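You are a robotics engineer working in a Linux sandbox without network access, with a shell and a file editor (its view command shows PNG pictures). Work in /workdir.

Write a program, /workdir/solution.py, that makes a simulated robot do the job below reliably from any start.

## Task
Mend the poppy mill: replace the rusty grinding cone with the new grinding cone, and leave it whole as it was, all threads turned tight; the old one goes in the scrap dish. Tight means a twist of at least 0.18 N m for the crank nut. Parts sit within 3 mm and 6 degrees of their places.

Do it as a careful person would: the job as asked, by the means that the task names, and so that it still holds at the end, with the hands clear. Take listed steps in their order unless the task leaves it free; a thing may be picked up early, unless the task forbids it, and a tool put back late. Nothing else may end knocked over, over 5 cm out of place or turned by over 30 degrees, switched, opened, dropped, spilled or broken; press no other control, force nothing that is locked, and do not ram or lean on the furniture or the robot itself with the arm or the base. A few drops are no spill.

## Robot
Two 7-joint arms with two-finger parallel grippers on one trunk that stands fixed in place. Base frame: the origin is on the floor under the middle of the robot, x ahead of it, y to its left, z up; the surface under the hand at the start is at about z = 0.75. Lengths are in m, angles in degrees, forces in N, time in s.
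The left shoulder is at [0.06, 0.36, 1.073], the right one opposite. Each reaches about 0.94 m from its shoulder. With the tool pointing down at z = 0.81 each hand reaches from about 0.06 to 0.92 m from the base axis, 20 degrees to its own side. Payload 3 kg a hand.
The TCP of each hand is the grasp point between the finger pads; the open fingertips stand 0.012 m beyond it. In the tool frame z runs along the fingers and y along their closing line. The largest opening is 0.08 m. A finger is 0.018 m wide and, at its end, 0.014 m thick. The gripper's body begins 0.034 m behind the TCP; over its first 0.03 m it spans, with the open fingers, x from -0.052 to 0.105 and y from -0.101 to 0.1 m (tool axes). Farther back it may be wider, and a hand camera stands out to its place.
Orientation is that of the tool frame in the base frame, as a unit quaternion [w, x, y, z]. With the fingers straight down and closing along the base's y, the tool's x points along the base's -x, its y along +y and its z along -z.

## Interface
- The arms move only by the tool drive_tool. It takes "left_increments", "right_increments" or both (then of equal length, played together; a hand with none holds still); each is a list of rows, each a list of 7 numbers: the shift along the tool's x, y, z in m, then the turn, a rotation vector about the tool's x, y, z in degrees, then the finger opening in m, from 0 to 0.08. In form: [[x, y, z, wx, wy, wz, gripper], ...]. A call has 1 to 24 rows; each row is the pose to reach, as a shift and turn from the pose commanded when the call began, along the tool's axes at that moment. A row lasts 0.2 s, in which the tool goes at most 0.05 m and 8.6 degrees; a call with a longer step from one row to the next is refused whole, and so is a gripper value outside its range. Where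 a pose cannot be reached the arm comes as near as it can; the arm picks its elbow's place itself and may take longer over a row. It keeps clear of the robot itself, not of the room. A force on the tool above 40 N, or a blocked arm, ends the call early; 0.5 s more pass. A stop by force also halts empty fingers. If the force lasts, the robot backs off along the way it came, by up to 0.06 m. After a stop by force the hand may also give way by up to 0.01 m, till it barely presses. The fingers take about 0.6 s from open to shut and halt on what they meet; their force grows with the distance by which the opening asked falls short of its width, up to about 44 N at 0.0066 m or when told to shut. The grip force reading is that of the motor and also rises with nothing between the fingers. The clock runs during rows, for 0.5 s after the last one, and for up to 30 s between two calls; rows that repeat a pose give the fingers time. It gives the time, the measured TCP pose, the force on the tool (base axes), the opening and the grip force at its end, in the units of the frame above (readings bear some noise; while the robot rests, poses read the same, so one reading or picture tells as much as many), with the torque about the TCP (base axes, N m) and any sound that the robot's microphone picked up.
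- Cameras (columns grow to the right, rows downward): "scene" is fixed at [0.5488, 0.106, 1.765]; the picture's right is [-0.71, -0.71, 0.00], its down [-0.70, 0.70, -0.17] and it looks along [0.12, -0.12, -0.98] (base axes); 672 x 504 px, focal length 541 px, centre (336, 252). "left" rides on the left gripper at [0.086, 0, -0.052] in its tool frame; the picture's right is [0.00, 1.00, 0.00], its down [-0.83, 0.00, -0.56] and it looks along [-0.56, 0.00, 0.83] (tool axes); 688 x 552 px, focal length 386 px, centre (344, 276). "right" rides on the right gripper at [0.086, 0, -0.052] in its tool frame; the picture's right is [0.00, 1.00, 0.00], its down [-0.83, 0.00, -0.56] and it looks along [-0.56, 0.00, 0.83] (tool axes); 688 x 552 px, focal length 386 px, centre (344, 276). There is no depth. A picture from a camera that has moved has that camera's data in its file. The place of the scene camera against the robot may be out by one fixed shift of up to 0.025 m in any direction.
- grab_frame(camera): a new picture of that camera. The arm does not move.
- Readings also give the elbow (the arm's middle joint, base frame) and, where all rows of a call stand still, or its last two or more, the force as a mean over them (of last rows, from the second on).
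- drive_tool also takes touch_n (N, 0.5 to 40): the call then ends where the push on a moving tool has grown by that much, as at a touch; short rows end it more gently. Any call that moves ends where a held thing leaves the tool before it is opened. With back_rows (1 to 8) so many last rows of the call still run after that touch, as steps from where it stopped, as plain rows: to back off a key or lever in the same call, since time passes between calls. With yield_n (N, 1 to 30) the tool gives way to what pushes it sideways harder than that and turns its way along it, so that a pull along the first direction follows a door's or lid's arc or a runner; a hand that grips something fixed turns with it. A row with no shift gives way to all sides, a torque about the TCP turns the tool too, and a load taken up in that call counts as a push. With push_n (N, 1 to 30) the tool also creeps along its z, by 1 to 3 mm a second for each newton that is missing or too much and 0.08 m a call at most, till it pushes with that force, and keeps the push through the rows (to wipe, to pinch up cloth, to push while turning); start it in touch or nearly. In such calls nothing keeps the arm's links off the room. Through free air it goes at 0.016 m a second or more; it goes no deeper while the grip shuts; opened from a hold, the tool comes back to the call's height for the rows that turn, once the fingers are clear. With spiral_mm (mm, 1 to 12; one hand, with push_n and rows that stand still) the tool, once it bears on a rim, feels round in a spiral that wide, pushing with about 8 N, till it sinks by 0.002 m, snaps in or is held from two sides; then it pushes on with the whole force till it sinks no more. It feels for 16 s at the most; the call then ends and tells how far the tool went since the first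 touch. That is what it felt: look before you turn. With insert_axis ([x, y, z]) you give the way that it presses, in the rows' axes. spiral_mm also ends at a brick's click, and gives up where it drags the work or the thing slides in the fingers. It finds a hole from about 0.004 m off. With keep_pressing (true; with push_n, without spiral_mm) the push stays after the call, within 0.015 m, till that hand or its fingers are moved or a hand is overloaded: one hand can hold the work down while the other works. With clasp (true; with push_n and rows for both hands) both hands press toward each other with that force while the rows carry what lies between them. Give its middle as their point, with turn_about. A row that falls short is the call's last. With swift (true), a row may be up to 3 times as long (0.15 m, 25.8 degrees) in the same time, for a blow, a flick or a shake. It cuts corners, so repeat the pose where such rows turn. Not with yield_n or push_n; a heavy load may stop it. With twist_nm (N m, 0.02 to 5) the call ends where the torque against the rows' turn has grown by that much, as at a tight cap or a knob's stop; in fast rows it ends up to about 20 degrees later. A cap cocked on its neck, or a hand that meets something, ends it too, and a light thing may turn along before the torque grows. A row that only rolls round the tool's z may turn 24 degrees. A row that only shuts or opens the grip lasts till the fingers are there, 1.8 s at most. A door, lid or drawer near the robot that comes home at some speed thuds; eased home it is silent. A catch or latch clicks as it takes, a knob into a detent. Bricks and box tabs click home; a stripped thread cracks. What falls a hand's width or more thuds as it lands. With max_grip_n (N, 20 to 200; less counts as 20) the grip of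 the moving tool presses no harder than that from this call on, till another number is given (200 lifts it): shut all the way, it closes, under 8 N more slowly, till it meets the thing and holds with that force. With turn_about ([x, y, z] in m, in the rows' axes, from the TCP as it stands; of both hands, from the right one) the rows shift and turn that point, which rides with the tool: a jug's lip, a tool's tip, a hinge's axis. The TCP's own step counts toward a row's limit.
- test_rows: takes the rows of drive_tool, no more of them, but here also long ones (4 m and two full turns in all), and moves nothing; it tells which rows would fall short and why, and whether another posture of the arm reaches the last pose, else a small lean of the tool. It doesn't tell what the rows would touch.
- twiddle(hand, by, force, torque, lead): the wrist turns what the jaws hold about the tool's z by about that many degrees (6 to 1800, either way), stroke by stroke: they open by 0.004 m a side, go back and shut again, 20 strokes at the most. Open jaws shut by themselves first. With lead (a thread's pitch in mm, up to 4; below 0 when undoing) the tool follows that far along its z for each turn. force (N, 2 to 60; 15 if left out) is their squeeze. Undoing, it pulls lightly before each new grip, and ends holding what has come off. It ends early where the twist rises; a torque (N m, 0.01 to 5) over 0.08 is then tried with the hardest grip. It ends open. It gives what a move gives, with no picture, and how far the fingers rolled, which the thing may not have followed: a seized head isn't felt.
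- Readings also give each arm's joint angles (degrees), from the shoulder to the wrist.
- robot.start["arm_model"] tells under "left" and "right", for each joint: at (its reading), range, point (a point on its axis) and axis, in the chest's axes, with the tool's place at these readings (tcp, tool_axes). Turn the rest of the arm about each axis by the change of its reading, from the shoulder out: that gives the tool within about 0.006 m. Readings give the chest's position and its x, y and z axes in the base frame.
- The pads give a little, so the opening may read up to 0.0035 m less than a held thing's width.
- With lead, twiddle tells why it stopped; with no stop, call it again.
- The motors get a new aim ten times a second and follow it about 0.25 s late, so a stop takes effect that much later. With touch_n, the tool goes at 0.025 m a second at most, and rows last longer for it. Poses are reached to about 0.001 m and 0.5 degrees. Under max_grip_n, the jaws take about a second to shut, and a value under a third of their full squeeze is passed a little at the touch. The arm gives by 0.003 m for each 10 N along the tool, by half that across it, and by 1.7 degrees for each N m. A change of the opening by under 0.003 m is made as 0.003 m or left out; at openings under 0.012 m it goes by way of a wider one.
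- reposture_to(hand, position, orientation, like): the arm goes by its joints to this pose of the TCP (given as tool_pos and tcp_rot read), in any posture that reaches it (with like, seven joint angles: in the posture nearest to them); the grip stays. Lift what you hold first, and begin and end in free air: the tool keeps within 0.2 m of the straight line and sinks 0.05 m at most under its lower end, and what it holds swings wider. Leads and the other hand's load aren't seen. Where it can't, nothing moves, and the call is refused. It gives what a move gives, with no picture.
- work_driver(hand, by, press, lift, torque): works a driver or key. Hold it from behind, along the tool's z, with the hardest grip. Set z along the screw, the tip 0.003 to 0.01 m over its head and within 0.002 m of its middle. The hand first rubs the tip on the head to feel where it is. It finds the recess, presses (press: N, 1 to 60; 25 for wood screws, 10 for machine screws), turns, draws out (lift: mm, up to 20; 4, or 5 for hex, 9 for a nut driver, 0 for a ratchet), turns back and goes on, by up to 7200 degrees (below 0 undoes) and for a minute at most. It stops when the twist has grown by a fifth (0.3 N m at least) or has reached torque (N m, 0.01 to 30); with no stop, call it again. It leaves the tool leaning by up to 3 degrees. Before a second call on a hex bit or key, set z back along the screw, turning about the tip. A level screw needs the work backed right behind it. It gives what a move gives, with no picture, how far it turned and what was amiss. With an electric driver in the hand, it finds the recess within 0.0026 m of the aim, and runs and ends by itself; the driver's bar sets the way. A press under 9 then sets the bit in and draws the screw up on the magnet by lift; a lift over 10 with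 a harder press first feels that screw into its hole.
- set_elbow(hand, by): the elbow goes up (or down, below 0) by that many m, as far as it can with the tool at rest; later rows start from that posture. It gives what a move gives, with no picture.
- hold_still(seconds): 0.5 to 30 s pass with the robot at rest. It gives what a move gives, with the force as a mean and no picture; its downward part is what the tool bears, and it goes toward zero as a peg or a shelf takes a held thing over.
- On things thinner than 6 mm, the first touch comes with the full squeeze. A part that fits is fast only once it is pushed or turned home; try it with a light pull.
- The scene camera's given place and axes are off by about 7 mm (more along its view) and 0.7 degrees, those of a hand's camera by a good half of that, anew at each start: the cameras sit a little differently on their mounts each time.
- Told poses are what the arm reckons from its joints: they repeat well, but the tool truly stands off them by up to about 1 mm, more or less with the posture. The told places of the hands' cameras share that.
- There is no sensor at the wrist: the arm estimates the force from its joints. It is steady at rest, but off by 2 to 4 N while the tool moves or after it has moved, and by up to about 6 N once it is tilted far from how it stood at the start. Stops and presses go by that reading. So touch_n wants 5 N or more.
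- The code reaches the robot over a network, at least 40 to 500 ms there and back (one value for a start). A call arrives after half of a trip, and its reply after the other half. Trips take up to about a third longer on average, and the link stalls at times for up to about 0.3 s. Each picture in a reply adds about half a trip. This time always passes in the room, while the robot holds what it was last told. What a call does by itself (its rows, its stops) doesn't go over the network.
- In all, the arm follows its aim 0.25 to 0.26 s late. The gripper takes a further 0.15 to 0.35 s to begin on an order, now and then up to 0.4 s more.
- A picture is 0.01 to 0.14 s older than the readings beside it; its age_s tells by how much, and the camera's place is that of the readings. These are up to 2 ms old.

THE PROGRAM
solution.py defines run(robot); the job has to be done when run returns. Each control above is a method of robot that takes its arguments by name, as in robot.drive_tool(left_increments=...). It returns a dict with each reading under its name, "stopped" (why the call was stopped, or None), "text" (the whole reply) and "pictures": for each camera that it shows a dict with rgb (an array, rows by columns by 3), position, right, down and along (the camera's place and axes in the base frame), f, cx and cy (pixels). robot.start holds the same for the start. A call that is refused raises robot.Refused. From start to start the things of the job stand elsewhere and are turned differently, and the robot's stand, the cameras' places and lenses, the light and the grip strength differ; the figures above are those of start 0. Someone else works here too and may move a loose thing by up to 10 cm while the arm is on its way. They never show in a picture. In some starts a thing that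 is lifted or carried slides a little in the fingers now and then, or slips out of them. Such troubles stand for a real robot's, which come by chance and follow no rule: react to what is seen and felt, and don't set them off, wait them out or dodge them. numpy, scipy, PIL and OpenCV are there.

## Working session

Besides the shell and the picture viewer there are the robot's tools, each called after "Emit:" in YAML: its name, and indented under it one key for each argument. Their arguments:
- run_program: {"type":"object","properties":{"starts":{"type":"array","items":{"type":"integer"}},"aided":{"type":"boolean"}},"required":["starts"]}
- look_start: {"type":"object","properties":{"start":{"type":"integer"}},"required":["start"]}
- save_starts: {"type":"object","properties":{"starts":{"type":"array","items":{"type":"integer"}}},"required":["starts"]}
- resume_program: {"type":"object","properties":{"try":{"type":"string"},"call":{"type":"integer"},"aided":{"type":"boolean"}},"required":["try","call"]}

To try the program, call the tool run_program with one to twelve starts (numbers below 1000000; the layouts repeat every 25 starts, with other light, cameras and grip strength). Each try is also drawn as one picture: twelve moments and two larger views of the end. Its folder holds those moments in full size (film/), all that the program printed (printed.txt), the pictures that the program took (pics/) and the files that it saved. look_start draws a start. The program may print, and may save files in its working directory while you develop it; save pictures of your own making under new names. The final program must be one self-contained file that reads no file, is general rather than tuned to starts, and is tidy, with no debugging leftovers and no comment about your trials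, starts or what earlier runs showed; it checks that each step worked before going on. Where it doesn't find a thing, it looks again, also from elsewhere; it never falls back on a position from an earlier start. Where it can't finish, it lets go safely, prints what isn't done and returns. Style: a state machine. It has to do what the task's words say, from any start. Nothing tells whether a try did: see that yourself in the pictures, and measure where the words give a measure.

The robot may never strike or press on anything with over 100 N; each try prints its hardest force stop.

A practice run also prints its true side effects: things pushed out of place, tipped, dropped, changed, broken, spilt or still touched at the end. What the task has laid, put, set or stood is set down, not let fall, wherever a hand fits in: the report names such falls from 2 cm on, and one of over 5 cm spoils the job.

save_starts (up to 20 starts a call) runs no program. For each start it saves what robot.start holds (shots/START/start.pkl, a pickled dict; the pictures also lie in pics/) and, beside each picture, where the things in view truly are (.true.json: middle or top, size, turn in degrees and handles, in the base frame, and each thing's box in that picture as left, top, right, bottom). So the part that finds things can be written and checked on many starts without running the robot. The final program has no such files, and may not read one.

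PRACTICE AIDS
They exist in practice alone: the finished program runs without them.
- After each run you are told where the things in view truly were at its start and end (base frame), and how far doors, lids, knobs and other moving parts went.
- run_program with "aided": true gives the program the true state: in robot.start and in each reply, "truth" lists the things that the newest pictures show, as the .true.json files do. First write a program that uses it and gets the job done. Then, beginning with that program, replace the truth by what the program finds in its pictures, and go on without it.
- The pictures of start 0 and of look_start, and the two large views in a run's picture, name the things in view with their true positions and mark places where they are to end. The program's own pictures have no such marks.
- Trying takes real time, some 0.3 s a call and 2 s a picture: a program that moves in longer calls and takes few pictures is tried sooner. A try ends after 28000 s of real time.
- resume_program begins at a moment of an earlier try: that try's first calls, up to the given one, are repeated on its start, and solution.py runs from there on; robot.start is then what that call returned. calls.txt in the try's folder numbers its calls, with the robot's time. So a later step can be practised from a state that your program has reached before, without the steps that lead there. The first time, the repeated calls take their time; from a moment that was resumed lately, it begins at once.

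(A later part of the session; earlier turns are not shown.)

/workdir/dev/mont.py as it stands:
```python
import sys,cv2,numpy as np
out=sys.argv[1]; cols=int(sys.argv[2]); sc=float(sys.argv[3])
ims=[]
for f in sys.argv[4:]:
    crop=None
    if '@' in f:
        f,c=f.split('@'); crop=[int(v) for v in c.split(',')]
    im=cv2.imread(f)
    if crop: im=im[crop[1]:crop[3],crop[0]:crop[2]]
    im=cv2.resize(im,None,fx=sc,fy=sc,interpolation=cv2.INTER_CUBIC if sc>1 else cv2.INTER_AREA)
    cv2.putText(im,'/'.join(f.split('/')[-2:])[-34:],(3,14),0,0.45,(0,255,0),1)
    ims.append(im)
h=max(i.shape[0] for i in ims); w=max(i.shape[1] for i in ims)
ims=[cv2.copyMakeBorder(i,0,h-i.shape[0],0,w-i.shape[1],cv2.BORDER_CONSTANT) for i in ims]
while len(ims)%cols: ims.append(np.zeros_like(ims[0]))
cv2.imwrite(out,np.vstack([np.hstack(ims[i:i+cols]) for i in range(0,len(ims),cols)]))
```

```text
truly, at the end (base frame, m): grinding cone middle [0.516, -0.079, 0.772], turned -113.0 degrees; bearing bridge middle [0.765, -0.08, 0.871], turned -90.0 degrees; mill crank middle [0.765, -0.122, 0.897], turned -90.0 degrees; crank nut middle [0.765, -0.08, 0.898], turned -90.0 degrees; rusty grinding cone middle [0.765, -0.08, 0.844], turned -90.0 degrees; dish top [0.71, 0.125, 0.766], turned -90.0 degrees; poppy mill middle [0.765, -0.08, 0.832], turned -90.0 degrees; scrap dish middle [0.71, 0.125, 0.771], turned -90.0 degrees; mill work board middle [0.795, -0.08, 0.756], turned -90.0 degrees
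  0.9904] e[-0.2  0.1 -0.1] dp[-0.1  0.3  0.4] de[-0.2  0.1 -0.1] f[ 0.5 -0.2  2. ] t[0.1  0.15 0.03] gap 0.045 gf 0.1 q4,7 85.2,27.3  
[6.9] m1: p[ 0.7648 -0.0799  0.9458] e[0.  0.1 0. ] dp[-0.2  0.1  0.8] de[0.  0.1 0. ] f[ 1.7 -0.8  0.1] t[0.1  0.36 0.02] gap 0.045 gf 0.0 q4,7 66.9,25.1  
[14.0] m4: p[ 0.7647 -0.08    0.9448] e[  -0.    -0.3 -122. ] dp[0. 0. 0.] de[0. 0. 0.] f[ 0.9 -0.1  1.2] t[ 0.18  0.19 -0.11] gap 0.045 gf 0.0 q4,7 62.7,118.8  ['right hand out of reach, approached as far as the arm can: row 2 (row 2: joint 7 at its end (1 is at the shoulder); short by 0.0 m and 18.0 degrees)']
        grinding cone ([0.705, -0.199, 0.784], 165.0, 0)
        scrap dish ([0.71, 0.125, 0.771], -90.0, 0)
        grinding cone ([0.705, -0.199, 0.784], 165.0, 0)
        grinding cone ([0.705, -0.199, 0.784], 165.0, 0)
[27.2] at cone: p[ 0.7058 -0.1979  0.8166] e[  0.    0.6 -89.8] dp[0.8 1.1 0. ] de[ 0.6 -0.   0.2] f[0.4 1.2 0.7] t[0.01 0.08 0.  ] gap 0.045 gf 0.0 q4,7 94.2,66.6 stopped in row 3 (right hand): the force on the tool changed by as much as was asked; the commanded pose now lies on the row's line, as far along as the tool got 
[29.1] grip: p[ 0.705  -0.1983  0.8168] e[  0.    0.5 -89.8] dp[0.  0.7 0.2] de[ 0.5 -0.   0.2] f[1.4 0.6 0.8] t[ 0.13  0.33 -0.06] gap 0.0163 gf 26.0 q4,7 94.3,66.6  
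        grinding cone ([0.705, -0.198, 0.784], 158.0, 0)
[30.9] lift: p[ 0.7051 -0.1994  0.9598] e[ -0.1   0.2 -89.9] dp[ 0.1 -0.4 -0.2] de[0.2 0.1 0.1] f[ 0.9  0.6 -0.6] t[-0.01  0.07  0.12] gap 0.0163 gf 26.3 q4,7 93.2,68.3  
        grinding cone ([0.705, -0.199, 0.927], 157.0, 0)
[34.1] carry: p[ 0.5149 -0.0802  0.9594] e[ 0.1 -0.1 -0. ] dp[-0.1 -0.2 -0.6] de[ 0.1 -0.1  0. ] f[1.6 1.  1. ] t[-0.04  0.32 -0.05] gap 0.0163 gf 25.1 q4,7 123.2,-11.4  
        grinding cone ([0.515, -0.08, 0.927], -113.0, 1)
[35.9] low: p[ 0.5152 -0.0794  0.8099] e[ 0.2 -0.1 -0.1] dp[ 0.2  0.6 -0.1] de[ 0.2 -0.1 -0.1] f[ 1.9  1.1 -1.1] t[0.04 0.27 0.06] gap 0.0163 gf 26.2 q4,7 123.3,-15.1  
        grinding cone ([0.515, -0.079, 0.777], -113.0, 1)
[37.6] down: p[ 0.5157 -0.079   0.8043] e[ 0.2 -0.1 -0.1] dp[0.7 1.  0. ] de[ 0.2 -0.1 -0.1] f[0.5 0.1 0.2] t[0.   0.09 0.15] gap 0.0163 gf 25.6 q4,7 123.0,-15.2 stopped in row 4 (right hand): the force on the tool changed by as much as was asked; the commanded pose now lies on the row's line, as far along as the tool got 
        grinding cone ([0.516, -0.079, 0.772], -113.0, 0)
        scrap dish ([0.71, 0.125, 0.771], -90.0, 0)

start 5: the program ran to its end; ended at 47 s after 32 calls; force stops 0; side effects: none; picture: runs/009_start5/film.png
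truly, at the start (base frame, m): grinding cone middle [0.645, -0.118, 0.784], turned 54.0 degrees; bearing bridge middle [0.765, -0.08, 0.871], turned -90.0 degrees; mill crank middle [0.765, -0.122, 0.897], turned -90.0 degrees; crank nut middle [0.765, -0.08, 0.898], turned -90.0 degrees; rusty grinding cone middle [0.765, -0.08, 0.844], turned -90.0 degrees; dish top [0.71, 0.125, 0.766], turned -90.0 degrees; scrap dish middle [0.71, 0.125, 0.771], turned -90.0 degrees; poppy mill middle [0.765, -0.08, 0.832], turned -90.0 degrees
truly, at the end (base frame, m): grinding cone middle [0.516, -0.08, 0.772], turned 54.0 degrees; bearing bridge middle [0.765, -0.08, 0.871], turned -90.0 degrees; mill crank middle [0.765, -0.122, 0.897], turned -90.0 degrees; crank nut middle [0.765, -0.08, 0.898], turned -90.0 degrees; rusty grinding cone middle [0.765, -0.08, 0.844], turned -90.0 degrees; dish top [0.71, 0.125, 0.766], turned -90.0 degrees; poppy mill middle [0.765, -0.08, 0.832], turned -90.0 degrees; mill work board middle [0.795, -0.08, 0.756], turned -90.0 degrees; scrap dish middle [0.71, 0.125, 0.771], turned -90.0 degrees
        grinding cone ([0.645, -0.118, 0.784], 54.0, 0)
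        scrap dish None
[7.9] m0: p[ 0.705  -0.0819  0.9908] e[0. 0. 0.] dp[-0.  -1.9  0.8] de[0. 0. 0.] f[-1.5  0.8  0.3] t[-0.04 -0.09 -0.09] gap 0.0449 gf 0.0 q4,7 85.7,26.3  
[10.5] m1: p[ 0.7649 -0.0811  0.9448] e[0. 0. 0.] dp[-0.1 -1.1 -0.2] de[0. 0. 0.] f[-0.9 -0.4  0.6] t[ 0.   -0.23  0.03] gap 0.0449 gf 0.1 q4,7 67.4,24.4  
[18.9] m4: p[ 0.7653 -0.0802  0.9452] e[   0.1   -0.1 -122.1] dp[0. 0. 0.] de[0. 0. 0.] f[-0.2 -0.4  0.3] t[ 0.02 -0.08 -0.02] gap 0.0449 gf 0.0 q4,7 62.9,118.8  ['right hand out of reach, approached as far as the arm can: row 2 (row 2: joint 7 at its end (1 is at the shoulder); short by 0.0 m and 18.0 degrees)']
        grinding cone ([0.645, -0.118, 0.784], 54.0, 0)
        scrap dish ([0.71, 0.125, 0.771], -90.0, 0)
        grinding cone ([0.645, -0.118, 0.784], 54.0, 0)
        grinding cone ([0.645, -0.118, 0.784], 54.0, 0)
[31.7] at cone: p[ 0.6446 -0.1183  0.8098] e[0.2 0.2 0.2] dp[-0.4 -0.3  0.3] de[0.2 0.2 0.2] f[-1.5 -0.4  0. ] t[ 0.18 -0.19  0.08] gap 0.0449 gf 0.0 q4,7 102.0,-17.8  
[33.2] grip: p[ 0.6446 -0.1182  0.8099] e[0.1 0.2 0.2] dp[-0.4 -0.2  0.4] de[0.1 0.2 0.2] f[-1.6 -0.1  0.1] t[ 0.14 -0.2   0.08] gap 0.0172 gf 29.4 q4,7 102.0,-17.8  
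        grinding cone ([0.645, -0.118, 0.784], 54.0, 0)
[35.5] lift: p[ 0.6452 -0.1185  0.9602] e[0.1 0.3 0.2] dp[ 0.2 -0.5  0.2] de[0.1 0.3 0.2] f[-1.4  0.1 -1.9] t[-0.13 -0.17 -0.07] gap 0.0172 gf 28.3 q4,7 101.1,-16.0  
        grinding cone ([0.645, -0.118, 0.935], 54.0, 0)
[37.9] carry: p[ 0.5149 -0.0816  0.9599] e[0.2 0.2 0.2] dp[-0.1 -1.6 -0.1] de[0.2 0.2 0.2] f[-1.7  0.4 -0.4] t[-0.05 -0.17  0.01] gap 0.0172 gf 28.7 q4,7 122.5,-13.7  
        grinding cone ([0.515, -0.081, 0.934], 54.0, 0)
[40.1] low: p[ 0.5149 -0.0803  0.8096] e[0.2 0.2 0.2] dp[-0.1 -0.3 -0.4] de[0.2 0.2 0.2] f[-0.5  0.3 -0.3] t[-0.06 -0.09  0.23] gap 0.0172 gf 29.2 q4,7 123.1,-15.9  
        grinding cone ([0.515, -0.08, 0.784], 54.0, 0)
[42.8] down: p[ 0.5151 -0.0798  0.7979] e[0.2 0.2 0.2] dp[0.1 0.2 0. ] de[0.2 0.2 0.2] f[-0.4  1.1  0.9] t[-0.07 -0.04  0.14] gap 0.0172 gf 28.9 q4,7 122.7,-16.0 stopped in row 6 (right hand): the force on the tool changed by as much as was asked; the commanded pose now lies on the row's line, as far along as the tool got 
        grinding cone ([0.516, -0.08, 0.772], 54.0, 0)
        scrap dish ([0.71, 0.125, 0.771], -90.0, 0)

start 6: the program ran to its end; ended at 45 s after 32 calls; force stops 0; side effects: none; picture: runs/009_start6/film.png
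truly, at the start (base frame, m): grinding cone middle [0.699, -0.057, 0.784], turned 158.0 degrees; bearing bridge middle [0.765, 0.07, 0.871], turned -90.0 degrees; mill crank middle [0.765, 0.028, 0.897], turned -90.0 degrees; crank nut middle [0.765, 0.07, 0.898], turned -90.0 degrees; rusty grinding cone middle [0.765, 0.07, 0.844], turned -90.0 degrees; dish top [0.71, 0.275, 0.766], turned -90.0 degrees
truly, at the end (base frame, m): grinding cone middle [0.515, 0.07, 0.772], turned -112.0 degrees; bearing bridge middle [0.765, 0.07, 0.871], turned -90.0 degrees; mill crank middle [0.765, 0.028, 0.897], turned -90.0 degrees; crank nut middle [0.765, 0.07, 0.898], turned -90.0 degrees; rusty grinding cone middle [0.765, 0.07, 0.844], turned -90.0 degrees; dish top [0.71, 0.275, 0.766], turned -90.0 degrees; poppy mill middle [0.765, 0.07, 0.832], turned -90.0 degrees; scrap dish middle [0.71, 0.275, 0.771], turned -90.0 degrees; mill work board middle [0.795, 0.07, 0.756], turned -90.0 degrees
        grinding cone ([0.699, -0.057, 0.784], 158.0, 0)
        scrap dish None
[6.3] m0: p[0.7043 0.0699 0.9892] e[0.1 0.1 0. ] dp[-0.7 -0.1 -0.8] de[0.1 0.1 0. ] f[-1.5  1.1  0. ] t[-0.03 -0.16 -0.09] gap 0.0449 gf 0.0 q4,7 84.2,27.0  
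[8.2] m1: p[0.7644 0.0708 0.9441] e[0.  0.1 0. ] dp[-0.6  0.8 -0.9] de[0.  0.1 0. ] f[-0.1  0.   0.2] t[-0.03 -0.03 -0.15] gap 0.0449 gf 0.1 q4,7 65.9,24.8  
[15.7] m4: p[0.7645 0.0709 0.9447] e[ -0.2   0.1 159.5] dp[-0.5  0.9 -0.3] de[ 0.2 -0.2 -0.5] f[-1.3  0.5 -0.3] t[ 0.01 -0.37 -0.13] gap 0.0449 gf 0.0 q4,7 64.9,-165.2  
        grinding cone ([0.699, -0.057, 0.784], 158.0, 0)
        scrap dish ([0.71, 0.275, 0.771], -90.0, 0)
        grinding cone ([0.699, -0.057, 0.784], 158.0, 0)
        grinding cone ([0.699, -0.057, 0.784], 158.0, 0)
[28.7] at cone: p[ 0.698  -0.0568  0.8094] e[ -0.1  -0.1 -90.1] dp[-1.   0.2 -0.1] de[-0.1  0.1 -0.1] f[-0.3  0.6 -0.2] t[-0.03 -0.06 -0.02] gap 0.0449 gf 0.1 q4,7 66.3,-48.3  
[30.7] grip: p[ 0.698  -0.0567  0.8096] e[  0.1  -0.1 -90.1] dp[-1.   0.3  0.1] de[-0.1 -0.1 -0.1] f[-0.6  0.6 -0.4] t[-0.02 -0.07 -0.04] gap 0.0164 gf 27.0 q4,7 66.4,-48.2  
        grinding cone ([0.698, -0.057, 0.784], 158.0, 0)
[33.0] lift: p[ 0.6984 -0.0565  0.9597] e[ -0.1  -0.1 -90.1] dp[-0.6  0.5 -0.3] de[-0.1  0.1 -0.1] f[-0.9  1.  -0.9] t[-0.17 -0.1  -0.05] gap 0.0164 gf 27.1 q4,7 64.4,-49.7  
        grinding cone ([0.698, -0.057, 0.934], 158.0, 0)
[36.6] carry: p[0.5139 0.0704 0.9599] e[0.2 0.  0. ] dp[-1.1  0.4 -0.1] de[ 0.2 -0.   0. ] f[-0.6  1.1 -2. ] t[-0.05 -0.11 -0.08] gap 0.0164 gf 26.7 q4,7 127.7,34.2  
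        grinding cone ([0.515, 0.071, 0.935], -112.0, 0)
[38.8] low: p[0.5142 0.0703 0.8092] e[ 0.1  0.  -0.1] dp[-0.8  0.3 -0.8] de[ 0.1 -0.  -0.1] f[-1.7  0.2  0. ] t[-0.02 -0.16 -0.02] gap 0.0164 gf 26.8 q4,7 128.8,38.9  
        grinding cone ([0.514, 0.071, 0.784], -112.0, 0)
[41.4] down: p[0.5147 0.0701 0.7975] e[ 0.1  0.  -0.1] dp[-0.3  0.1  0. ] de[ 0.1 -0.  -0.1] f[-0.8  0.3  0.8] t[-0.02 -0.14  0.03] gap 0.0164 gf 26.5 q4,7 128.4,39.3 stopped in row 6 (left hand): the force on the tool changed by as much as was asked; the commanded pose now lies on the row's line, as far along as the tool got 
        grinding cone ([0.515, 0.07, 0.772], -112.0, 0)
        scrap dish ([0.71, 0.275, 0.771], -90.0, 0)

start 7: the program ran to its end; ended at 40 s after 32 calls; force stops 0; side effects: none; picture: runs/009_start7/film.png
truly, at the start (base frame, m): grinding cone middle [0.642, -0.051, 0.784], turned 161.0 degrees; bearing bridge middle [0.765, 0.02, 0.871], turned -90.0 degrees; mill crank middle [0.765, -0.022, 0.897], turned -90.0 degrees; crank nut middle [0.765, 0.02, 0.898], turned -90.0 degrees; rusty grinding cone middle [0.765, 0.02, 0.844], turned -90.0 degrees; dish top [0.71, 0.225, 0.766], turned -90.0 degrees; scrap dish middle [0.71, 0.225, 0.771], turned -90.0 degrees; poppy mill middle [0.765, 0.02, 0.832], turned -90.0 degrees
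truly, at the end (base frame, m): grinding cone middle [0.515, 0.021, 0.772], turned 158.0 degrees; bearing bridge middle [0.765, 0.02, 0.871], turned -90.0 degrees; mill crank middle [0.765, -0.022, 0.897], turned -90.0 degrees; crank nut middle [0.765, 0.02, 0.898], turned -90.0 degrees; rusty grinding cone middle [0.765, 0.02, 0.844], turned -90.0 degrees; dish top [0.71, 0.225, 0.766], turned -90.0 degrees; poppy mill middle [0.765, 0.02, 0.832], turned -90.0 degrees; scrap dish middle [0.71, 0.225, 0.771], turned -90.0 degrees; mill work board middle [0.795, 0.02, 0.756], turned -90.0 degrees
        grinding cone ([0.642, -0.051, 0.784], 161.0, 0)
        scrap dish None
[7.3] m0: p[0.705  0.0216 0.9902] e[ 0.  -0.1  0. ] dp[0.  1.6 0.2] de[ 0.  -0.1  0. ] f[ 0.8 -0.5  0.2] t[ 0.    0.06 -0.07] gap 0.0451 gf 0.0 q4,7 76.8,31.5  
[8.9] m1: p[0.765  0.0213 0.9453] e[ 0.   0.  -0.1] dp[0.  1.3 0.3] de[-0.   0.  -0.1] f[ 1.1 -0.6 -0.9] t[-0.11  0.1  -0.06] gap 0.0451 gf 0.1 q4,7 54.5,28.7  
[16.3] m4: p[0.7653 0.0203 0.9444] e[  0.1  -0.3 159.8] dp[ 0.3  0.3 -0.6] de[ 0.1  0.3 -0.2] f[ 0.9 -0.6 -0.5] t[ 0.03 -0.03  0.04] gap 0.0451 gf 0.1 q4,7 52.2,-164.0  
        grinding cone ([0.642, -0.051, 0.784], 161.0, 0)
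        scrap dish ([0.71, 0.225, 0.771], -90.0, 0)
        grinding cone ([0.642, -0.051, 0.784], 161.0, 0)
        grinding cone ([0.642, -0.051, 0.784], 161.0, 0)
[25.8] at cone: p[ 0.6417 -0.0503  0.8093] e[-0.2  0.1 -0. ] dp[-0.3  0.7 -0.2] de[-0.2  0.1  0. ] f[-0.3  0.3 -0.6] t[-0.08 -0.07  0.05] gap 0.0451 gf 0.0 q4,7 85.8,40.7  
[27.9] grip: p[ 0.6416 -0.0503  0.8095] e[-0.1  0.1 -0. ] dp[-0.4  0.7  0. ] de[-0.1  0.1  0. ] f[-0.3  0.4 -0.4] t[-0.06 -0.05  0.05] gap 0.0165 gf 25.6 q4,7 85.8,40.7  
        grinding cone ([0.642, -0.05, 0.784], 158.0, 0)
[29.6] lift: p[ 0.6412 -0.0499  0.9593] e[-0.1  0.2 -0. ] dp[-0.8  1.1 -0.7] de[-0.1  0.2  0. ] f[ 1.   0.8 -1.8] t[-0.18  0.17 -0.12] gap 0.0165 gf 25.0 q4,7 84.5,39.3  
        grinding cone ([0.641, -0.05, 0.934], 158.0, 0)
[32.2] carry: p[0.5151 0.0198 0.9598] e[-0.1  0.1 -0. ] dp[ 0.1 -0.2 -0.2] de[-0.1  0.1  0. ] f[-0.1  0.4 -0.8] t[-0.15 -0.03  0.1 ] gap 0.0165 gf 24.9 q4,7 121.6,39.2  
        grinding cone ([0.515, 0.02, 0.935], 158.0, 0)
[34.7] low: p[0.5149 0.0205 0.811 ] e[-0.2  0.   0. ] dp[-0.1  0.5  1. ] de[-0.2 -0.  -0. ] f[ 0.  -1.5 -1.6] t[ 0.13  0.05 -0.12] gap 0.0165 gf 25.0 q4,7 122.9,43.3  
        grinding cone ([0.515, 0.021, 0.785], 158.0, 0)
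[37.0] down: p[0.5146 0.0206 0.7975] e[-0.1  0.1 -0. ] dp[-0.4  0.6  0. ] de[-0.1  0.1  0. ] f[ 0.7  0.9 -1.1] t[-0.24  0.11  0.03] gap 0.0165 gf 24.7 q4,7 122.5,43.7 stopped in row 7 (left hand): the force on the tool changed by as much as was asked; the commanded pose now lies on the row's line, as far along as the tool got 
        grinding cone ([0.515, 0.021, 0.772], 158.0, 0)
        scrap dish ([0.71, 0.225, 0.771], -90.0, 0)

start 8: the program ran to its end; ended at 51 s after 33 calls; force stops 0; side effects: none; picture: runs/009_start8/film.png
truly, at the start (base frame, m): grinding cone middle [0.785, -0.051, 0.784], turned -112.0 degrees; bearing bridge middle [0.815, 0.12, 0.871], turned -90.0 degrees; mill crank middle [0.815, 0.079, 0.897], turned -90.0 degrees; crank nut middle [0.815, 0.12, 0.898], turned -90.0 degrees; rusty grinding cone middle [0.815, 0.12, 0.844], turned -90.0 degrees; dish top [0.76, 0.325, 0.766], turned -90.0 degrees; scrap dish middle [0.76, 0.325, 0.771], turned -90.0 degrees
truly, at the end (base frame, m): grinding cone middle [0.795, -0.05, 0.784], turned -116.0 degrees; bearing bridge middle [0.815, 0.12, 0.871], turned -90.0 degrees; mill crank middle [0.815, 0.079, 0.897], turned -90.0 degrees; crank nut middle [0.815, 0.12, 0.898], turned -90.0 degrees; rusty grinding cone middle [0.815, 0.12, 0.844], turned -90.0 degrees; dish top [0.76, 0.325, 0.766], turned -90.0 degrees; poppy mill middle [0.815, 0.12, 0.832], turned -90.0 degrees; mill work board middle [0.845, 0.12, 0.756], turned -90.0 degrees; scrap dish middle [0.76, 0.325, 0.771], turned -90.0 degrees
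        grinding cone ([0.785, -0.051, 0.784], -112.0, 0)
        scrap dish None
[6.4] m0: p[0.7552 0.1199 0.9901] e[0.1 0.2 0.2] dp[ 0.2 -0.1  0.1] de[0.1 0.2 0.2] f[0.2 0.9 0.6] t[-0.13  0.16 -0.06] gap 0.0451 gf 0.1 q4,7 73.7,22.5  
[8.3] m1: p[0.8148 0.1199 0.9446] e[0.  0.2 0.2] dp[-0.2 -0.1 -0.4] de[0.  0.2 0.2] f[0.8 0.4 0.3] t[ 0.23 -0.07  0.14] gap 0.0451 gf 0.0 q4,7 46.3,20.1  
[15.8] m4: p[0.8154 0.1202 0.9448] e[ -0.1   0.3 159.9] dp[ 0.4  0.2 -0.2] de[-0.1 -0.3 -0.1] f[0.9 0.1 0.6] t[-0.1  -0.02  0.22] gap 0.0451 gf 0.1 q4,7 46.5,-173.9  
        grinding cone ([0.785, -0.051, 0.784], -112.0, 0)
        scrap dish ([0.76, 0.325, 0.771], -90.0, 0)
        grinding cone ([0.785, -0.051, 0.784], -112.0, 0)
        grinding cone ([0.785, -0.051, 0.784], -112.0, 0)
[33.8] at cone: p[ 0.7851 -0.0508  0.8094] e[ -0.    0.2 -90.2] dp[ 0.1  0.2 -0.1] de[ 0.2  0.  -0.2] f[-0.2  0.3  1.6] t[-0.17 -0.13  0.07] gap 0.0451 gf 0.0 q4,7 51.8,110.6  
[36.1] grip: p[ 0.7852 -0.0507  0.8097] e[  0.1   0.1 -90.2] dp[0.2 0.3 0.2] de[ 0.1 -0.1 -0.2] f[-0.3  0.3  1.6] t[-0.17 -0.17  0.07] gap 0.0164 gf 30.2 q4,7 51.9,110.6  
        grinding cone ([0.785, -0.051, 0.784], -112.0, 0)
[38.4] lift: p[ 0.7851 -0.0503  0.9452] e[ -0.2  -0.  -90.2] dp[0. 0. 0.] de[0. 0. 0.] f[ 0.1 -0.4  0.9] t[0.01 0.02 0.01] gap 0.0 gf 30.4 q4,7 49.4,110.9 stopped in row 4 (right hand): the held thing left the tool; the commanded pose is now the measured one 
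        grinding cone ([0.795, -0.05, 0.784], -116.0, 0)
[41.9] carry: p[0.5644 0.1197 0.9601] e[-0.  -0.2  0.3] dp[-0.6 -0.3  0.1] de[ 0.  -0.2  0.3] f[ 0.4 -1.   0. ] t[0.06 0.09 0.12] gap 0.0 gf 30.5 q4,7 89.5,46.8  
        grinding cone ([0.795, -0.05, 0.784], -116.0, 0)
[44.2] low: p[0.5646 0.1196 0.8092] e[ 0.1 -0.1  0.2] dp[-0.4 -0.4 -0.8] de[ 0.1 -0.1  0.2] f[ 0.6 -0.1  1. ] t[-0.01  0.12  0.16] gap 0.0 gf 30.5 q4,7 90.9,48.1  
        grinding cone ([0.795, -0.05, 0.784], -116.0, 0)
[47.0] down: p[0.5651 0.1199 0.7903] e[ 0.1 -0.1  0.2] dp[ 0.1 -0.1  0.3] de[ 0.1 -0.1  0.2] f[-1.  -0.6  2. ] t[-0.01 -0.03  0.15] gap 0.0 gf 30.4 q4,7 90.1,48.2  
        grinding cone ([0.795, -0.05, 0.784], -116.0, 0)
        scrap dish ([0.76, 0.325, 0.771], -90.0, 0)

start 9: the program ran to its end; ended at 46 s after 33 calls; force stops 0; side effects: none; picture: runs/009_start9/film.png
truly, at the start (base frame, m): grinding cone middle [0.727, -0.151, 0.784], turned 21.0 degrees; bearing bridge middle [0.765, 0.02, 0.871], turned -90.0 degrees; mill crank middle [0.765, -0.022, 0.897], turned -90.0 degrees; crank nut middle [0.765, 0.02, 0.898], turned -90.0 degrees; rusty grinding cone middle [0.765, 0.02, 0.844], turned -90.0 degrees; dish top [0.71, 0.225, 0.766], turned -90.0 degrees; scrap dish middle [0.71, 0.225, 0.771], turned -90.0 degrees; poppy mill middle [0.765, 0.02, 0.832], turned -90.0 degrees; mill work board middle [0.795, 0.02, 0.756], turned -90.0 degrees
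truly, at the end (base frame, m): grinding cone middle [0.516, 0.02, 0.772], turned 112.0 degrees; bearing bridge middle [0.765, 0.02, 0.871], turned -90.0 degrees; mill crank middle [0.765, -0.022, 0.897], turned -90.0 degrees; crank nut middle [0.765, 0.02, 0.898], turned -90.0 degrees; rusty grinding cone middle [0.765, 0.02, 0.844], turned -90.0 degrees; dish top [0.71, 0.225, 0.766], turned -90.0 degrees; poppy mill middle [0.765, 0.02, 0.832], turned -90.0 degrees; scrap dish middle [0.71, 0.225, 0.771], turned -90.0 degrees; mill work board middle [0.795, 0.02, 0.756], turned -90.0 degrees
        grinding cone ([0.727, -0.151, 0.784], 21.0, 0)
        scrap dish None
[7.1] m0: p[0.7051 0.0218 0.9912] e[0. 0. 0.] dp[0.1 1.8 1.2] de[0. 0. 0.] f[-0.1  0.7 -0.6] t[-0.12 -0.09 -0.12] gap 0.0449 gf 0.0 q4,7 76.7,31.2  
[8.6] m1: p[0.7648 0.0216 0.945 ] e[-0.   0.1 -0.1] dp[-0.2  1.6  0. ] de[ 0.   0.1 -0.1] f[-1.8  0.7 -0.1] t[-0.17 -0.2  -0.06] gap 0.0449 gf 0.0 q4,7 54.4,28.5  
[15.7] m4: p[0.7652 0.0203 0.9445] e[ -0.1   0.1 159.5] dp[ 0.2  0.3 -0.5] de[ 0.1 -0.1 -0.5] f[0.9 0.  0.5] t[-0.12  0.09 -0.07] gap 0.0449 gf 0.2 q4,7 53.0,-164.2  
        grinding cone ([0.727, -0.151, 0.784], 21.0, 0)
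        scrap dish ([0.71, 0.225, 0.771], -90.0, 0)
        grinding cone ([0.727, -0.151, 0.784], 21.0, 0)
        grinding cone ([0.727, -0.151, 0.784], 21.0, 0)
[31.6] at cone: p[ 0.7279 -0.1515  0.8104] e[ -0.1   0.2 -90. ] dp[ 0.9 -0.5  0.9] de[0.2 0.1 0. ] f[-0.4 -3.1  3.2] t[ 0.32 -0.1  -0.11] gap 0.0449 gf 0.2 q4,7 89.7,103.2  
[33.3] grip: p[ 0.728  -0.1514  0.8103] e[ -0.1   0.2 -90. ] dp[ 1.  -0.4  0.8] de[0.2 0.1 0. ] f[-0.2 -3.2  3. ] t[ 0.32 -0.16 -0.11] gap 0.0165 gf 31.0 q4,7 89.8,103.2  
        grinding cone ([0.728, -0.151, 0.784], 21.0, 0)
[35.1] lift: p[ 0.7266 -0.1511  0.9609] e[ -0.1   0.1 -90. ] dp[-0.4 -0.1  0.9] de[0.1 0.1 0. ] f[ 2.4 -1.1 -1.4] t[ 0.22  0.34 -0.04] gap 0.0165 gf 30.7 q4,7 88.5,104.2  
        grinding cone ([0.727, -0.151, 0.935], 21.0, 0)
[38.3] carry: p[0.5152 0.0202 0.96  ] e[-0.1 -0.3 -0.2] dp[0.2 0.2 0. ] de[-0.1 -0.3 -0.2] f[ 1.4 -0.3 -0.9] t[ 0.15  0.02 -0.18] gap 0.0165 gf 30.7 q4,7 116.2,42.8  
        grinding cone ([0.515, 0.02, 0.934], 111.0, 1)
[40.0] low: p[0.5157 0.0202 0.8102] e[-0.  -0.2  0.1] dp[0.7 0.2 0.2] de[-0.  -0.2  0.1] f[ 0.9 -1.6  0.1] t[0.11 0.   0.06] gap 0.0165 gf 31.3 q4,7 117.3,45.3  
        grinding cone ([0.516, 0.02, 0.784], 112.0, 1)
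[42.2] down: p[0.5159 0.0199 0.7981] e[-0.1 -0.2  0.1] dp[ 0.9 -0.1  0. ] de[-0.1 -0.2  0.1] f[ 0.2 -1.3  1.3] t[ 0.15 -0.07 -0.02] gap 0.0165 gf 31.1 q4,7 117.0,45.5 stopped in row 6 (right hand): the force on the tool changed by as much as was asked; the commanded pose now lies on the row's line, as far along as the tool got 
        grinding cone ([0.516, 0.02, 0.772], 112.0, 0)
        scrap dish ([0.71, 0.225, 0.771], -90.0, 0)

start 10: the program ran to its end; ended at 47 s after 32 calls; force stops 0; side effects: none; picture: runs/009_start10/film.png
truly, at the start (base frame, m): grinding cone middle [0.656, -0.138, 0.784], turned -47.0 degrees; bearing bridge middle [0.765, 0.02, 0.871], turned -90.0 degrees; mill crank middle [0.765, -0.022, 0.897], turned -90.0 degrees; crank nut middle [0.765, 0.02, 0.898], turned -90.0 degrees; rusty grinding cone middle [0.765, 0.02, 0.844], turned -90.0 degrees; dish top [0.71, 0.225, 0.766], turned -90.0 degrees; scrap dish middle [0.71, 0.225, 0.771], turned -90.0 degrees; poppy mill middle [0.765, 0.02, 0.832], turned -90.0 degrees
truly, at the end (base frame, m): grinding cone middle [0.516, 0.02, 0.772], turned 43.0 degrees; bearing bridge middle [0.765, 0.02, 0.871], turned -90.0 degrees; mill crank middle [0.765, -0.022, 0.897], turned -90.0 degrees; crank nut middle [0.765, 0.02, 0.898], turned -90.0 degrees; rusty grinding cone middle [0.765, 0.02, 0.844], turned -90.0 degrees; dish top [0.71, 0.225, 0.766], turned -90.0 degrees; poppy mill middle [0.765, 0.02, 0.832], turned -90.0 degrees; scrap dish middle [0.71, 0.225, 0.771], turned -90.0 degrees; mill work board middle [0.795, 0.02, 0.756], turned -90.0 degrees
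        grinding cone ([0.656, -0.138, 0.784], -47.0, 0)
        scrap dish None
[6.4] m0: p[0.7049 0.0199 0.9899] e[0.1 0.1 0. ] dp[-0.1 -0.1 -0.1] de[0.1 0.1 0. ] f[-0.4  0.7 -2.2] t[-0.12 -0.26  0.07] gap 0.045 gf 0.1 q4,7 76.1,31.7  
[8.3] m1: p[0.7647 0.0197 0.9456] e[-0.   0.1 -0.1] dp[-0.3 -0.3  0.6] de[ 0.   0.1 -0.1] f[-0.7 -1.4  0.3] t[ 0.06 -0.27 -0.03] gap 0.045 gf 0.1 q4,7 54.0,28.8  
[16.1] m4: p[0.7653 0.0199 0.9451] e[ -0.2   0.1 159.6] dp[ 0.3 -0.1  0.1] de[ 0.2 -0.2 -0.4] f[-0.3 -0.1 -0.4] t[-0.18 -0.22  0.01] gap 0.045 gf 0.1 q4,7 52.9,-163.9  
        grinding cone ([0.656, -0.138, 0.784], -47.0, 0)
        scrap dish ([0.71, 0.225, 0.771], -90.0, 0)
        grinding cone ([0.656, -0.138, 0.784], -47.0, 0)
        grinding cone ([0.656, -0.138, 0.784], -47.0, 0)
[29.5] at cone: p[ 0.6559 -0.1379  0.8096] e[ -0.1   0.1 -89.8] dp[-0.1  0.1  0.1] de[0.1 0.1 0.2] f[ 0.5  0.4 -0.5] t[ 0.01 -0.01  0.07] gap 0.045 gf 0.1 q4,7 58.3,-40.9  
[31.9] grip: p[ 0.6558 -0.1379  0.8096] e[  0.    0.2 -89.8] dp[-0.2  0.1  0.1] de[0.2 0.  0.2] f[ 0.3  0.4 -0.4] t[ 0.01 -0.02  0.07] gap 0.0174 gf 26.9 q4,7 58.4,-40.9  
        grinding cone ([0.656, -0.138, 0.784], -47.0, 0)
[34.2] lift: p[ 0.6558 -0.1375  0.9595] e[ -0.1   0.1 -89.8] dp[-0.2  0.5 -0.5] de[0.1 0.1 0.2] f[ 1.5  0.4 -3.2] t[-0.08 -0.02  0.08] gap 0.0174 gf 26.9 q4,7 56.1,-42.3  
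        grinding cone ([0.656, -0.138, 0.935], -47.0, 0)
[38.0] carry: p[0.5147 0.0201 0.9605] e[-0.1  0.   0. ] dp[-0.3  0.1  0.5] de[-0.1  0.   0. ] f[ 0.2  0.3 -3. ] t[-0.2  -0.17  0.2 ] gap 0.0174 gf 26.5 q4,7 121.7,39.6  
        grinding cone ([0.515, 0.02, 0.935], 43.0, 0)
[40.3] low: p[0.5147 0.0197 0.8098] e[-0.1 -0.1 -0.1] dp[-0.3 -0.3 -0.2] de[-0.1 -0.1 -0.1] f[ 0.2  0.3 -3.8] t[-0.12 -0.13  0.1 ] gap 0.0174 gf 26.5 q4,7 122.7,44.3  
        grinding cone ([0.515, 0.02, 0.784], 43.0, 0)
[43.0] down: p[0.5151 0.0198 0.7978] e[ 0.   0.  -0.1] dp[ 0.1 -0.2  0. ] de[ 0.   0.  -0.1] f[0.5 0.  0.6] t[-0.18 -0.2   0.13] gap 0.0174 gf 26.4 q4,7 122.2,45.7 stopped in row 6 (left hand): the force on the tool changed by as much as was asked; the commanded pose now lies on the row's line, as far along as the tool got 
        grinding cone ([0.516, 0.02, 0.772], 43.0, 0)
        scrap dish ([0.71, 0.225, 0.771], -90.0, 0)

start 19: the program ran to its end; ended at 38 s after 33 calls; force stops 0; side effects: none; picture: runs/009_start19/film.png
truly, at the start (base frame, m): grinding cone middle [0.68, -0.203, 0.784], turned 67.0 degrees; bearing bridge middle [0.765, 0.07, 0.871], turned -90.0 degrees; mill crank middle [0.765, 0.028, 0.897], turned -90.0 degrees; crank nut middle [0.765, 0.07, 0.898], turned -90.0 degrees; rusty grinding cone middle [0.765, 0.07, 0.844], turned -90.0 degrees; dish top [0.71, 0.275, 0.766], turned -90.0 degrees; scrap dish middle [0.71, 0.275, 0.771], turned -90.0 degrees; poppy mill middle [0.765, 0.07, 0.832], turned -90.0 degrees
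truly, at the end (base frame, m): grinding cone middle [0.515, 0.07, 0.772], turned 67.0 degrees; bearing bridge middle [0.765, 0.07, 0.871], turned -90.0 degrees; mill crank middle [0.765, 0.028, 0.897], turned -90.0 degrees; crank nut middle [0.765, 0.07, 0.898], turned -90.0 degrees; rusty grinding cone middle [0.765, 0.07, 0.844], turned -90.0 degrees; dish top [0.71, 0.275, 0.766], turned -90.0 degrees; poppy mill middle [0.765, 0.07, 0.832], turned -90.0 degrees; scrap dish middle [0.71, 0.275, 0.771], turned -90.0 degrees; mill work board middle [0.795, 0.07, 0.756], turned -90.0 degrees
        grinding cone ([0.68, -0.203, 0.784], 67.0, 0)
        scrap dish None
[5.6] m0: p[0.7047 0.0698 0.9898] e[0.1 0.2 0. ] dp[-0.3 -0.2 -0.2] de[ 0.1  0.2 -0. ] f[-0.9  0.1  0.4] t[ 0.   -0.11 -0.2 ] gap 0.0451 gf 0.1 q4,7 83.8,27.9  
[6.8] m1: p[0.7648 0.0698 0.9463] e[-0.   0.1 -0.1] dp[-0.2 -0.2  1.3] de[ 0.   0.1 -0.1] f[-0.3 -0.8  0.3] t[ 0.11 -0.19 -0.17] gap 0.0451 gf 0.2 q4,7 65.1,25.6  
[12.7] m4: p[0.7648 0.0695 0.9446] e[ -0.    0.2 159.6] dp[-0.2 -0.5 -0.4] de[-0.  -0.2 -0.4] f[ 0.4 -0.2  0. ] t[ 0.05  0.01 -0.02] gap 0.0451 gf 0.1 q4,7 64.5,-164.2  
        grinding cone ([0.68, -0.203, 0.784], 67.0, 0)
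        scrap dish ([0.71, 0.275, 0.771], -90.0, 0)
        grinding cone ([0.68, -0.203, 0.784], 67.0, 0)
        grinding cone ([0.68, -0.203, 0.784], 67.0, 0)
[25.8] at cone: p[ 0.6801 -0.2026  0.81  ] e[ 0.   0.  -0.1] dp[0.1 0.4 0.5] de[ 0.   0.  -0.1] f[1.  0.1 1.1] t[-0.02  0.01  0.15] gap 0.0451 gf 0.0 q4,7 106.2,13.3  
[27.5] grip: p[ 0.6801 -0.2027  0.8097] e[ 0.1  0.  -0.1] dp[0.1 0.3 0.2] de[ 0.1 -0.  -0.1] f[1.  0.2 1.1] t[0.01 0.   0.15] gap 0.0165 gf 32.0 q4,7 106.3,13.2  
        grinding cone ([0.68, -0.203, 0.784], 67.0, 0)
[29.1] lift: p[ 0.6798 -0.2025  0.96  ] e[-0.   0.1 -0.1] dp[-0.2  0.5  0. ] de[ 0.   0.1 -0.1] f[ 1.5 -0.2  0.4] t[0.03 0.38 0.  ] gap 0.0165 gf 31.7 q4,7 105.0,13.8  
        grinding cone ([0.68, -0.203, 0.935], 67.0, 0)
[31.6] carry: p[0.515  0.0708 0.9606] e[ 0.  -0.1 -0.1] dp[-0.   0.8  0.6] de[ 0.  -0.1 -0.1] f[ 0.8 -0.5 -1.1] t[0.06 0.17 0.06] gap 0.0165 gf 31.8 q4,7 108.2,45.8  
        grinding cone ([0.515, 0.071, 0.935], 67.0, 0)
[33.3] low: p[0.5141 0.0703 0.8103] e[ 0.   0.  -0.1] dp[-0.9  0.3  0.3] de[ 0.   0.  -0.1] f[ 1.  -0.6  0.1] t[-0.19  0.06  0.24] gap 0.0165 gf 31.9 q4,7 109.8,47.5  
        grinding cone ([0.514, 0.07, 0.785], 67.0, 0)
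[35.4] down: p[0.5147 0.0704 0.7976] e[ 0.1  0.  -0.1] dp[-0.3  0.4  0. ] de[ 0.1 -0.  -0.1] f[ 1.4  0.6 -0.5] t[ 0.04 -0.02 -0.01] gap 0.0165 gf 31.9 q4,7 109.3,47.5 stopped in row 6 (right hand): the force on the tool changed by as much as was asked; the commanded pose now lies on the row's line, as far along as the tool got 
        grinding cone ([0.515, 0.07, 0.772], 67.0, 0)
        scrap dish ([0.71, 0.275, 0.771], -90.0, 0)

start 20: the program ran to its end; ended at 48 s after 32 calls; force stops 0; side effects: none; picture: runs/009_start20/film.png
truly, at the start (base frame, m): grinding cone middle [0.647, 0.032, 0.784], turned 177.0 degrees; bearing bridge middle [0.765, 0.07, 0.871], turned -90.0 degrees; mill crank middle [0.765, 0.028, 0.897], turned -90.0 degrees; crank nut middle [0.765, 0.07, 0.898], turned -90.0 degrees; rusty grinding cone middle [0.765, 0.07, 0.844], turned -90.0 degrees; dish top [0.71, 0.275, 0.766], turned -90.0 degrees; scrap dish middle [0.71, 0.275, 0.771], turned -90.0 degrees; poppy mill middle [0.765, 0.07, 0.832], turned -90.0 degrees
truly, at the end (base frame, m): grinding cone middle [0.515, 0.071, 0.772], turned 177.0 degrees; bearing bridge middle [0.765, 0.07, 0.871], turned -90.0 degrees; mill crank middle [0.765, 0.028, 0.897], turned -90.0 degrees; crank nut middle [0.765, 0.07, 0.898], turned -90.0 degrees; rusty grinding cone middle [0.765, 0.07, 0.844], turned -90.0 degrees; dish top [0.71, 0.275, 0.766], turned -90.0 degrees; poppy mill middle [0.765, 0.07, 0.832], turned -90.0 degrees; scrap dish middle [0.71, 0.275, 0.771], turned -90.0 degrees; mill work board middle [0.795, 0.07, 0.756], turned -90.0 degrees
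        grinding cone ([0.647, 0.032, 0.784], 177.0, 0)
        scrap dish None
[6.2] m0: p[0.7041 0.0693 0.9907] e[0.1 0.2 0. ] dp[-0.9 -0.7  0.7] de[ 0.1  0.2 -0. ] f[-0.6  0.9  1.9] t[-0.13  0.02 -0.15] gap 0.0448 gf 0.1 q4,7 83.9,27.6  
[8.3] m1: p[0.765  0.0701 0.9461] e[-0.   0.2 -0.1] dp[0.  0.1 1.1] de[-0.   0.2 -0.1] f[-0.7  1.4  1.9] t[-0.18 -0.12 -0.08] gap 0.0448 gf 0.1 q4,7 65.0,25.3  
[16.8] m4: p[0.7649 0.07   0.9451] e[  0.1  -0.1 159.7] dp[-0.1  0.   0.1] de[-0.1  0.1 -0.3] f[0.4 1.4 1.7] t[-0.07  0.   -0.12] gap 0.0448 gf 0.0 q4,7 64.1,-165.1  
        grinding cone ([0.647, 0.032, 0.784], 177.0, 0)
        scrap dish ([0.71, 0.275, 0.771], -90.0, 0)
        grinding cone ([0.647, 0.032, 0.784], 177.0, 0)
        grinding cone ([0.647, 0.032, 0.784], 177.0, 0)
[29.1] at cone: p[0.6474 0.0319 0.8099] e[ 0.1 -0.1 -0.2] dp[ 0.4 -0.1  0.4] de[ 0.1 -0.1 -0.2] f[0.1 1.3 1.2] t[-0.04  0.09  0.15] gap 0.0448 gf 0.0 q4,7 97.5,34.7  
[31.2] grip: p[0.6475 0.032  0.8098] e[ 0.1 -0.1 -0.2] dp[0.5 0.  0.3] de[ 0.1 -0.1 -0.2] f[0.  1.6 1.4] t[-0.12  0.04  0.12] gap 0.0175 gf 27.1 q4,7 97.5,34.7  
        grinding cone ([0.647, 0.032, 0.784], 177.0, 0)
[33.8] lift: p[0.6469 0.0326 0.9606] e[ 0.1 -0.1 -0.2] dp[-0.1  0.6  0.6] de[ 0.1 -0.1 -0.2] f[ 0.3  1.2 -0.1] t[-0.04 -0.01 -0.17] gap 0.0175 gf 27.5 q4,7 96.4,32.8  
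        grinding cone ([0.646, 0.033, 0.935], 177.0, 0)
[37.0] carry: p[0.5148 0.07   0.9596] e[ 0.1 -0.1 -0.2] dp[-0.2  0.  -0.4] de[ 0.1 -0.1 -0.2] f[-0.9  1.4  0.9] t[ 0.07 -0.13  0.04] gap 0.0175 gf 27.3 q4,7 127.7,34.1  
        grinding cone ([0.514, 0.07, 0.934], 177.0, 0)
[40.2] low: p[0.5153 0.0706 0.8098] e[ 0.1 -0.1 -0.2] dp[ 0.3  0.6 -0.2] de[ 0.1 -0.1 -0.2] f[ 0.4  1.6 -0.5] t[-0.1  -0.15 -0.07] gap 0.0175 gf 27.4 q4,7 128.8,39.2  
        grinding cone ([0.515, 0.07, 0.784], 177.0, 0)
[43.3] down: p[0.5157 0.0699 0.7978] e[ 0.  -0.2 -0.2] dp[ 0.7 -0.1  0. ] de[-0.  -0.2 -0.2] f[0.5 1.4 0.8] t[-0.12  0.08  0.16] gap 0.0175 gf 27.5 q4,7 128.3,39.6 stopped in row 7 (left hand): the force on the tool changed by as much as was asked; the commanded pose now lies on the row's line, as far along as the tool got 
        grinding cone ([0.515, 0.071, 0.772], 177.0, 0)
        scrap dish ([0.71, 0.275, 0.771], -90.0, 0)
```

```bash
cd /workdir; ls runs
```

```text
003_start0
004_start0
005_start0
006_start0
007_start0
008_start0
009_start1
009_start10
009_start19
009_start2
009_start20
009_start3
009_start4
009_start5
009_start6
009_start7
009_start8
009_start9
```

```bash
cd /workdir; python3 dev/mont.py dev/m1.png 3 2.0 runs/003_start0/a_side.png@120,170,380,400 runs/003_start0/a_side.png@290,170,550,400 runs/006_start0/c5.png@210,250,470,500 runs/009_start2/k2.png@200,260,460,520 runs/009_start1/k4.png@200,260,460,520 runs/009_start2/k6.png@200,170,460,430; python3 dev/mont.py dev/m2.png 2 1 runs/009_start4/film/07*.png runs/007_start0/film/05*.png
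```

```text
(no output)
```

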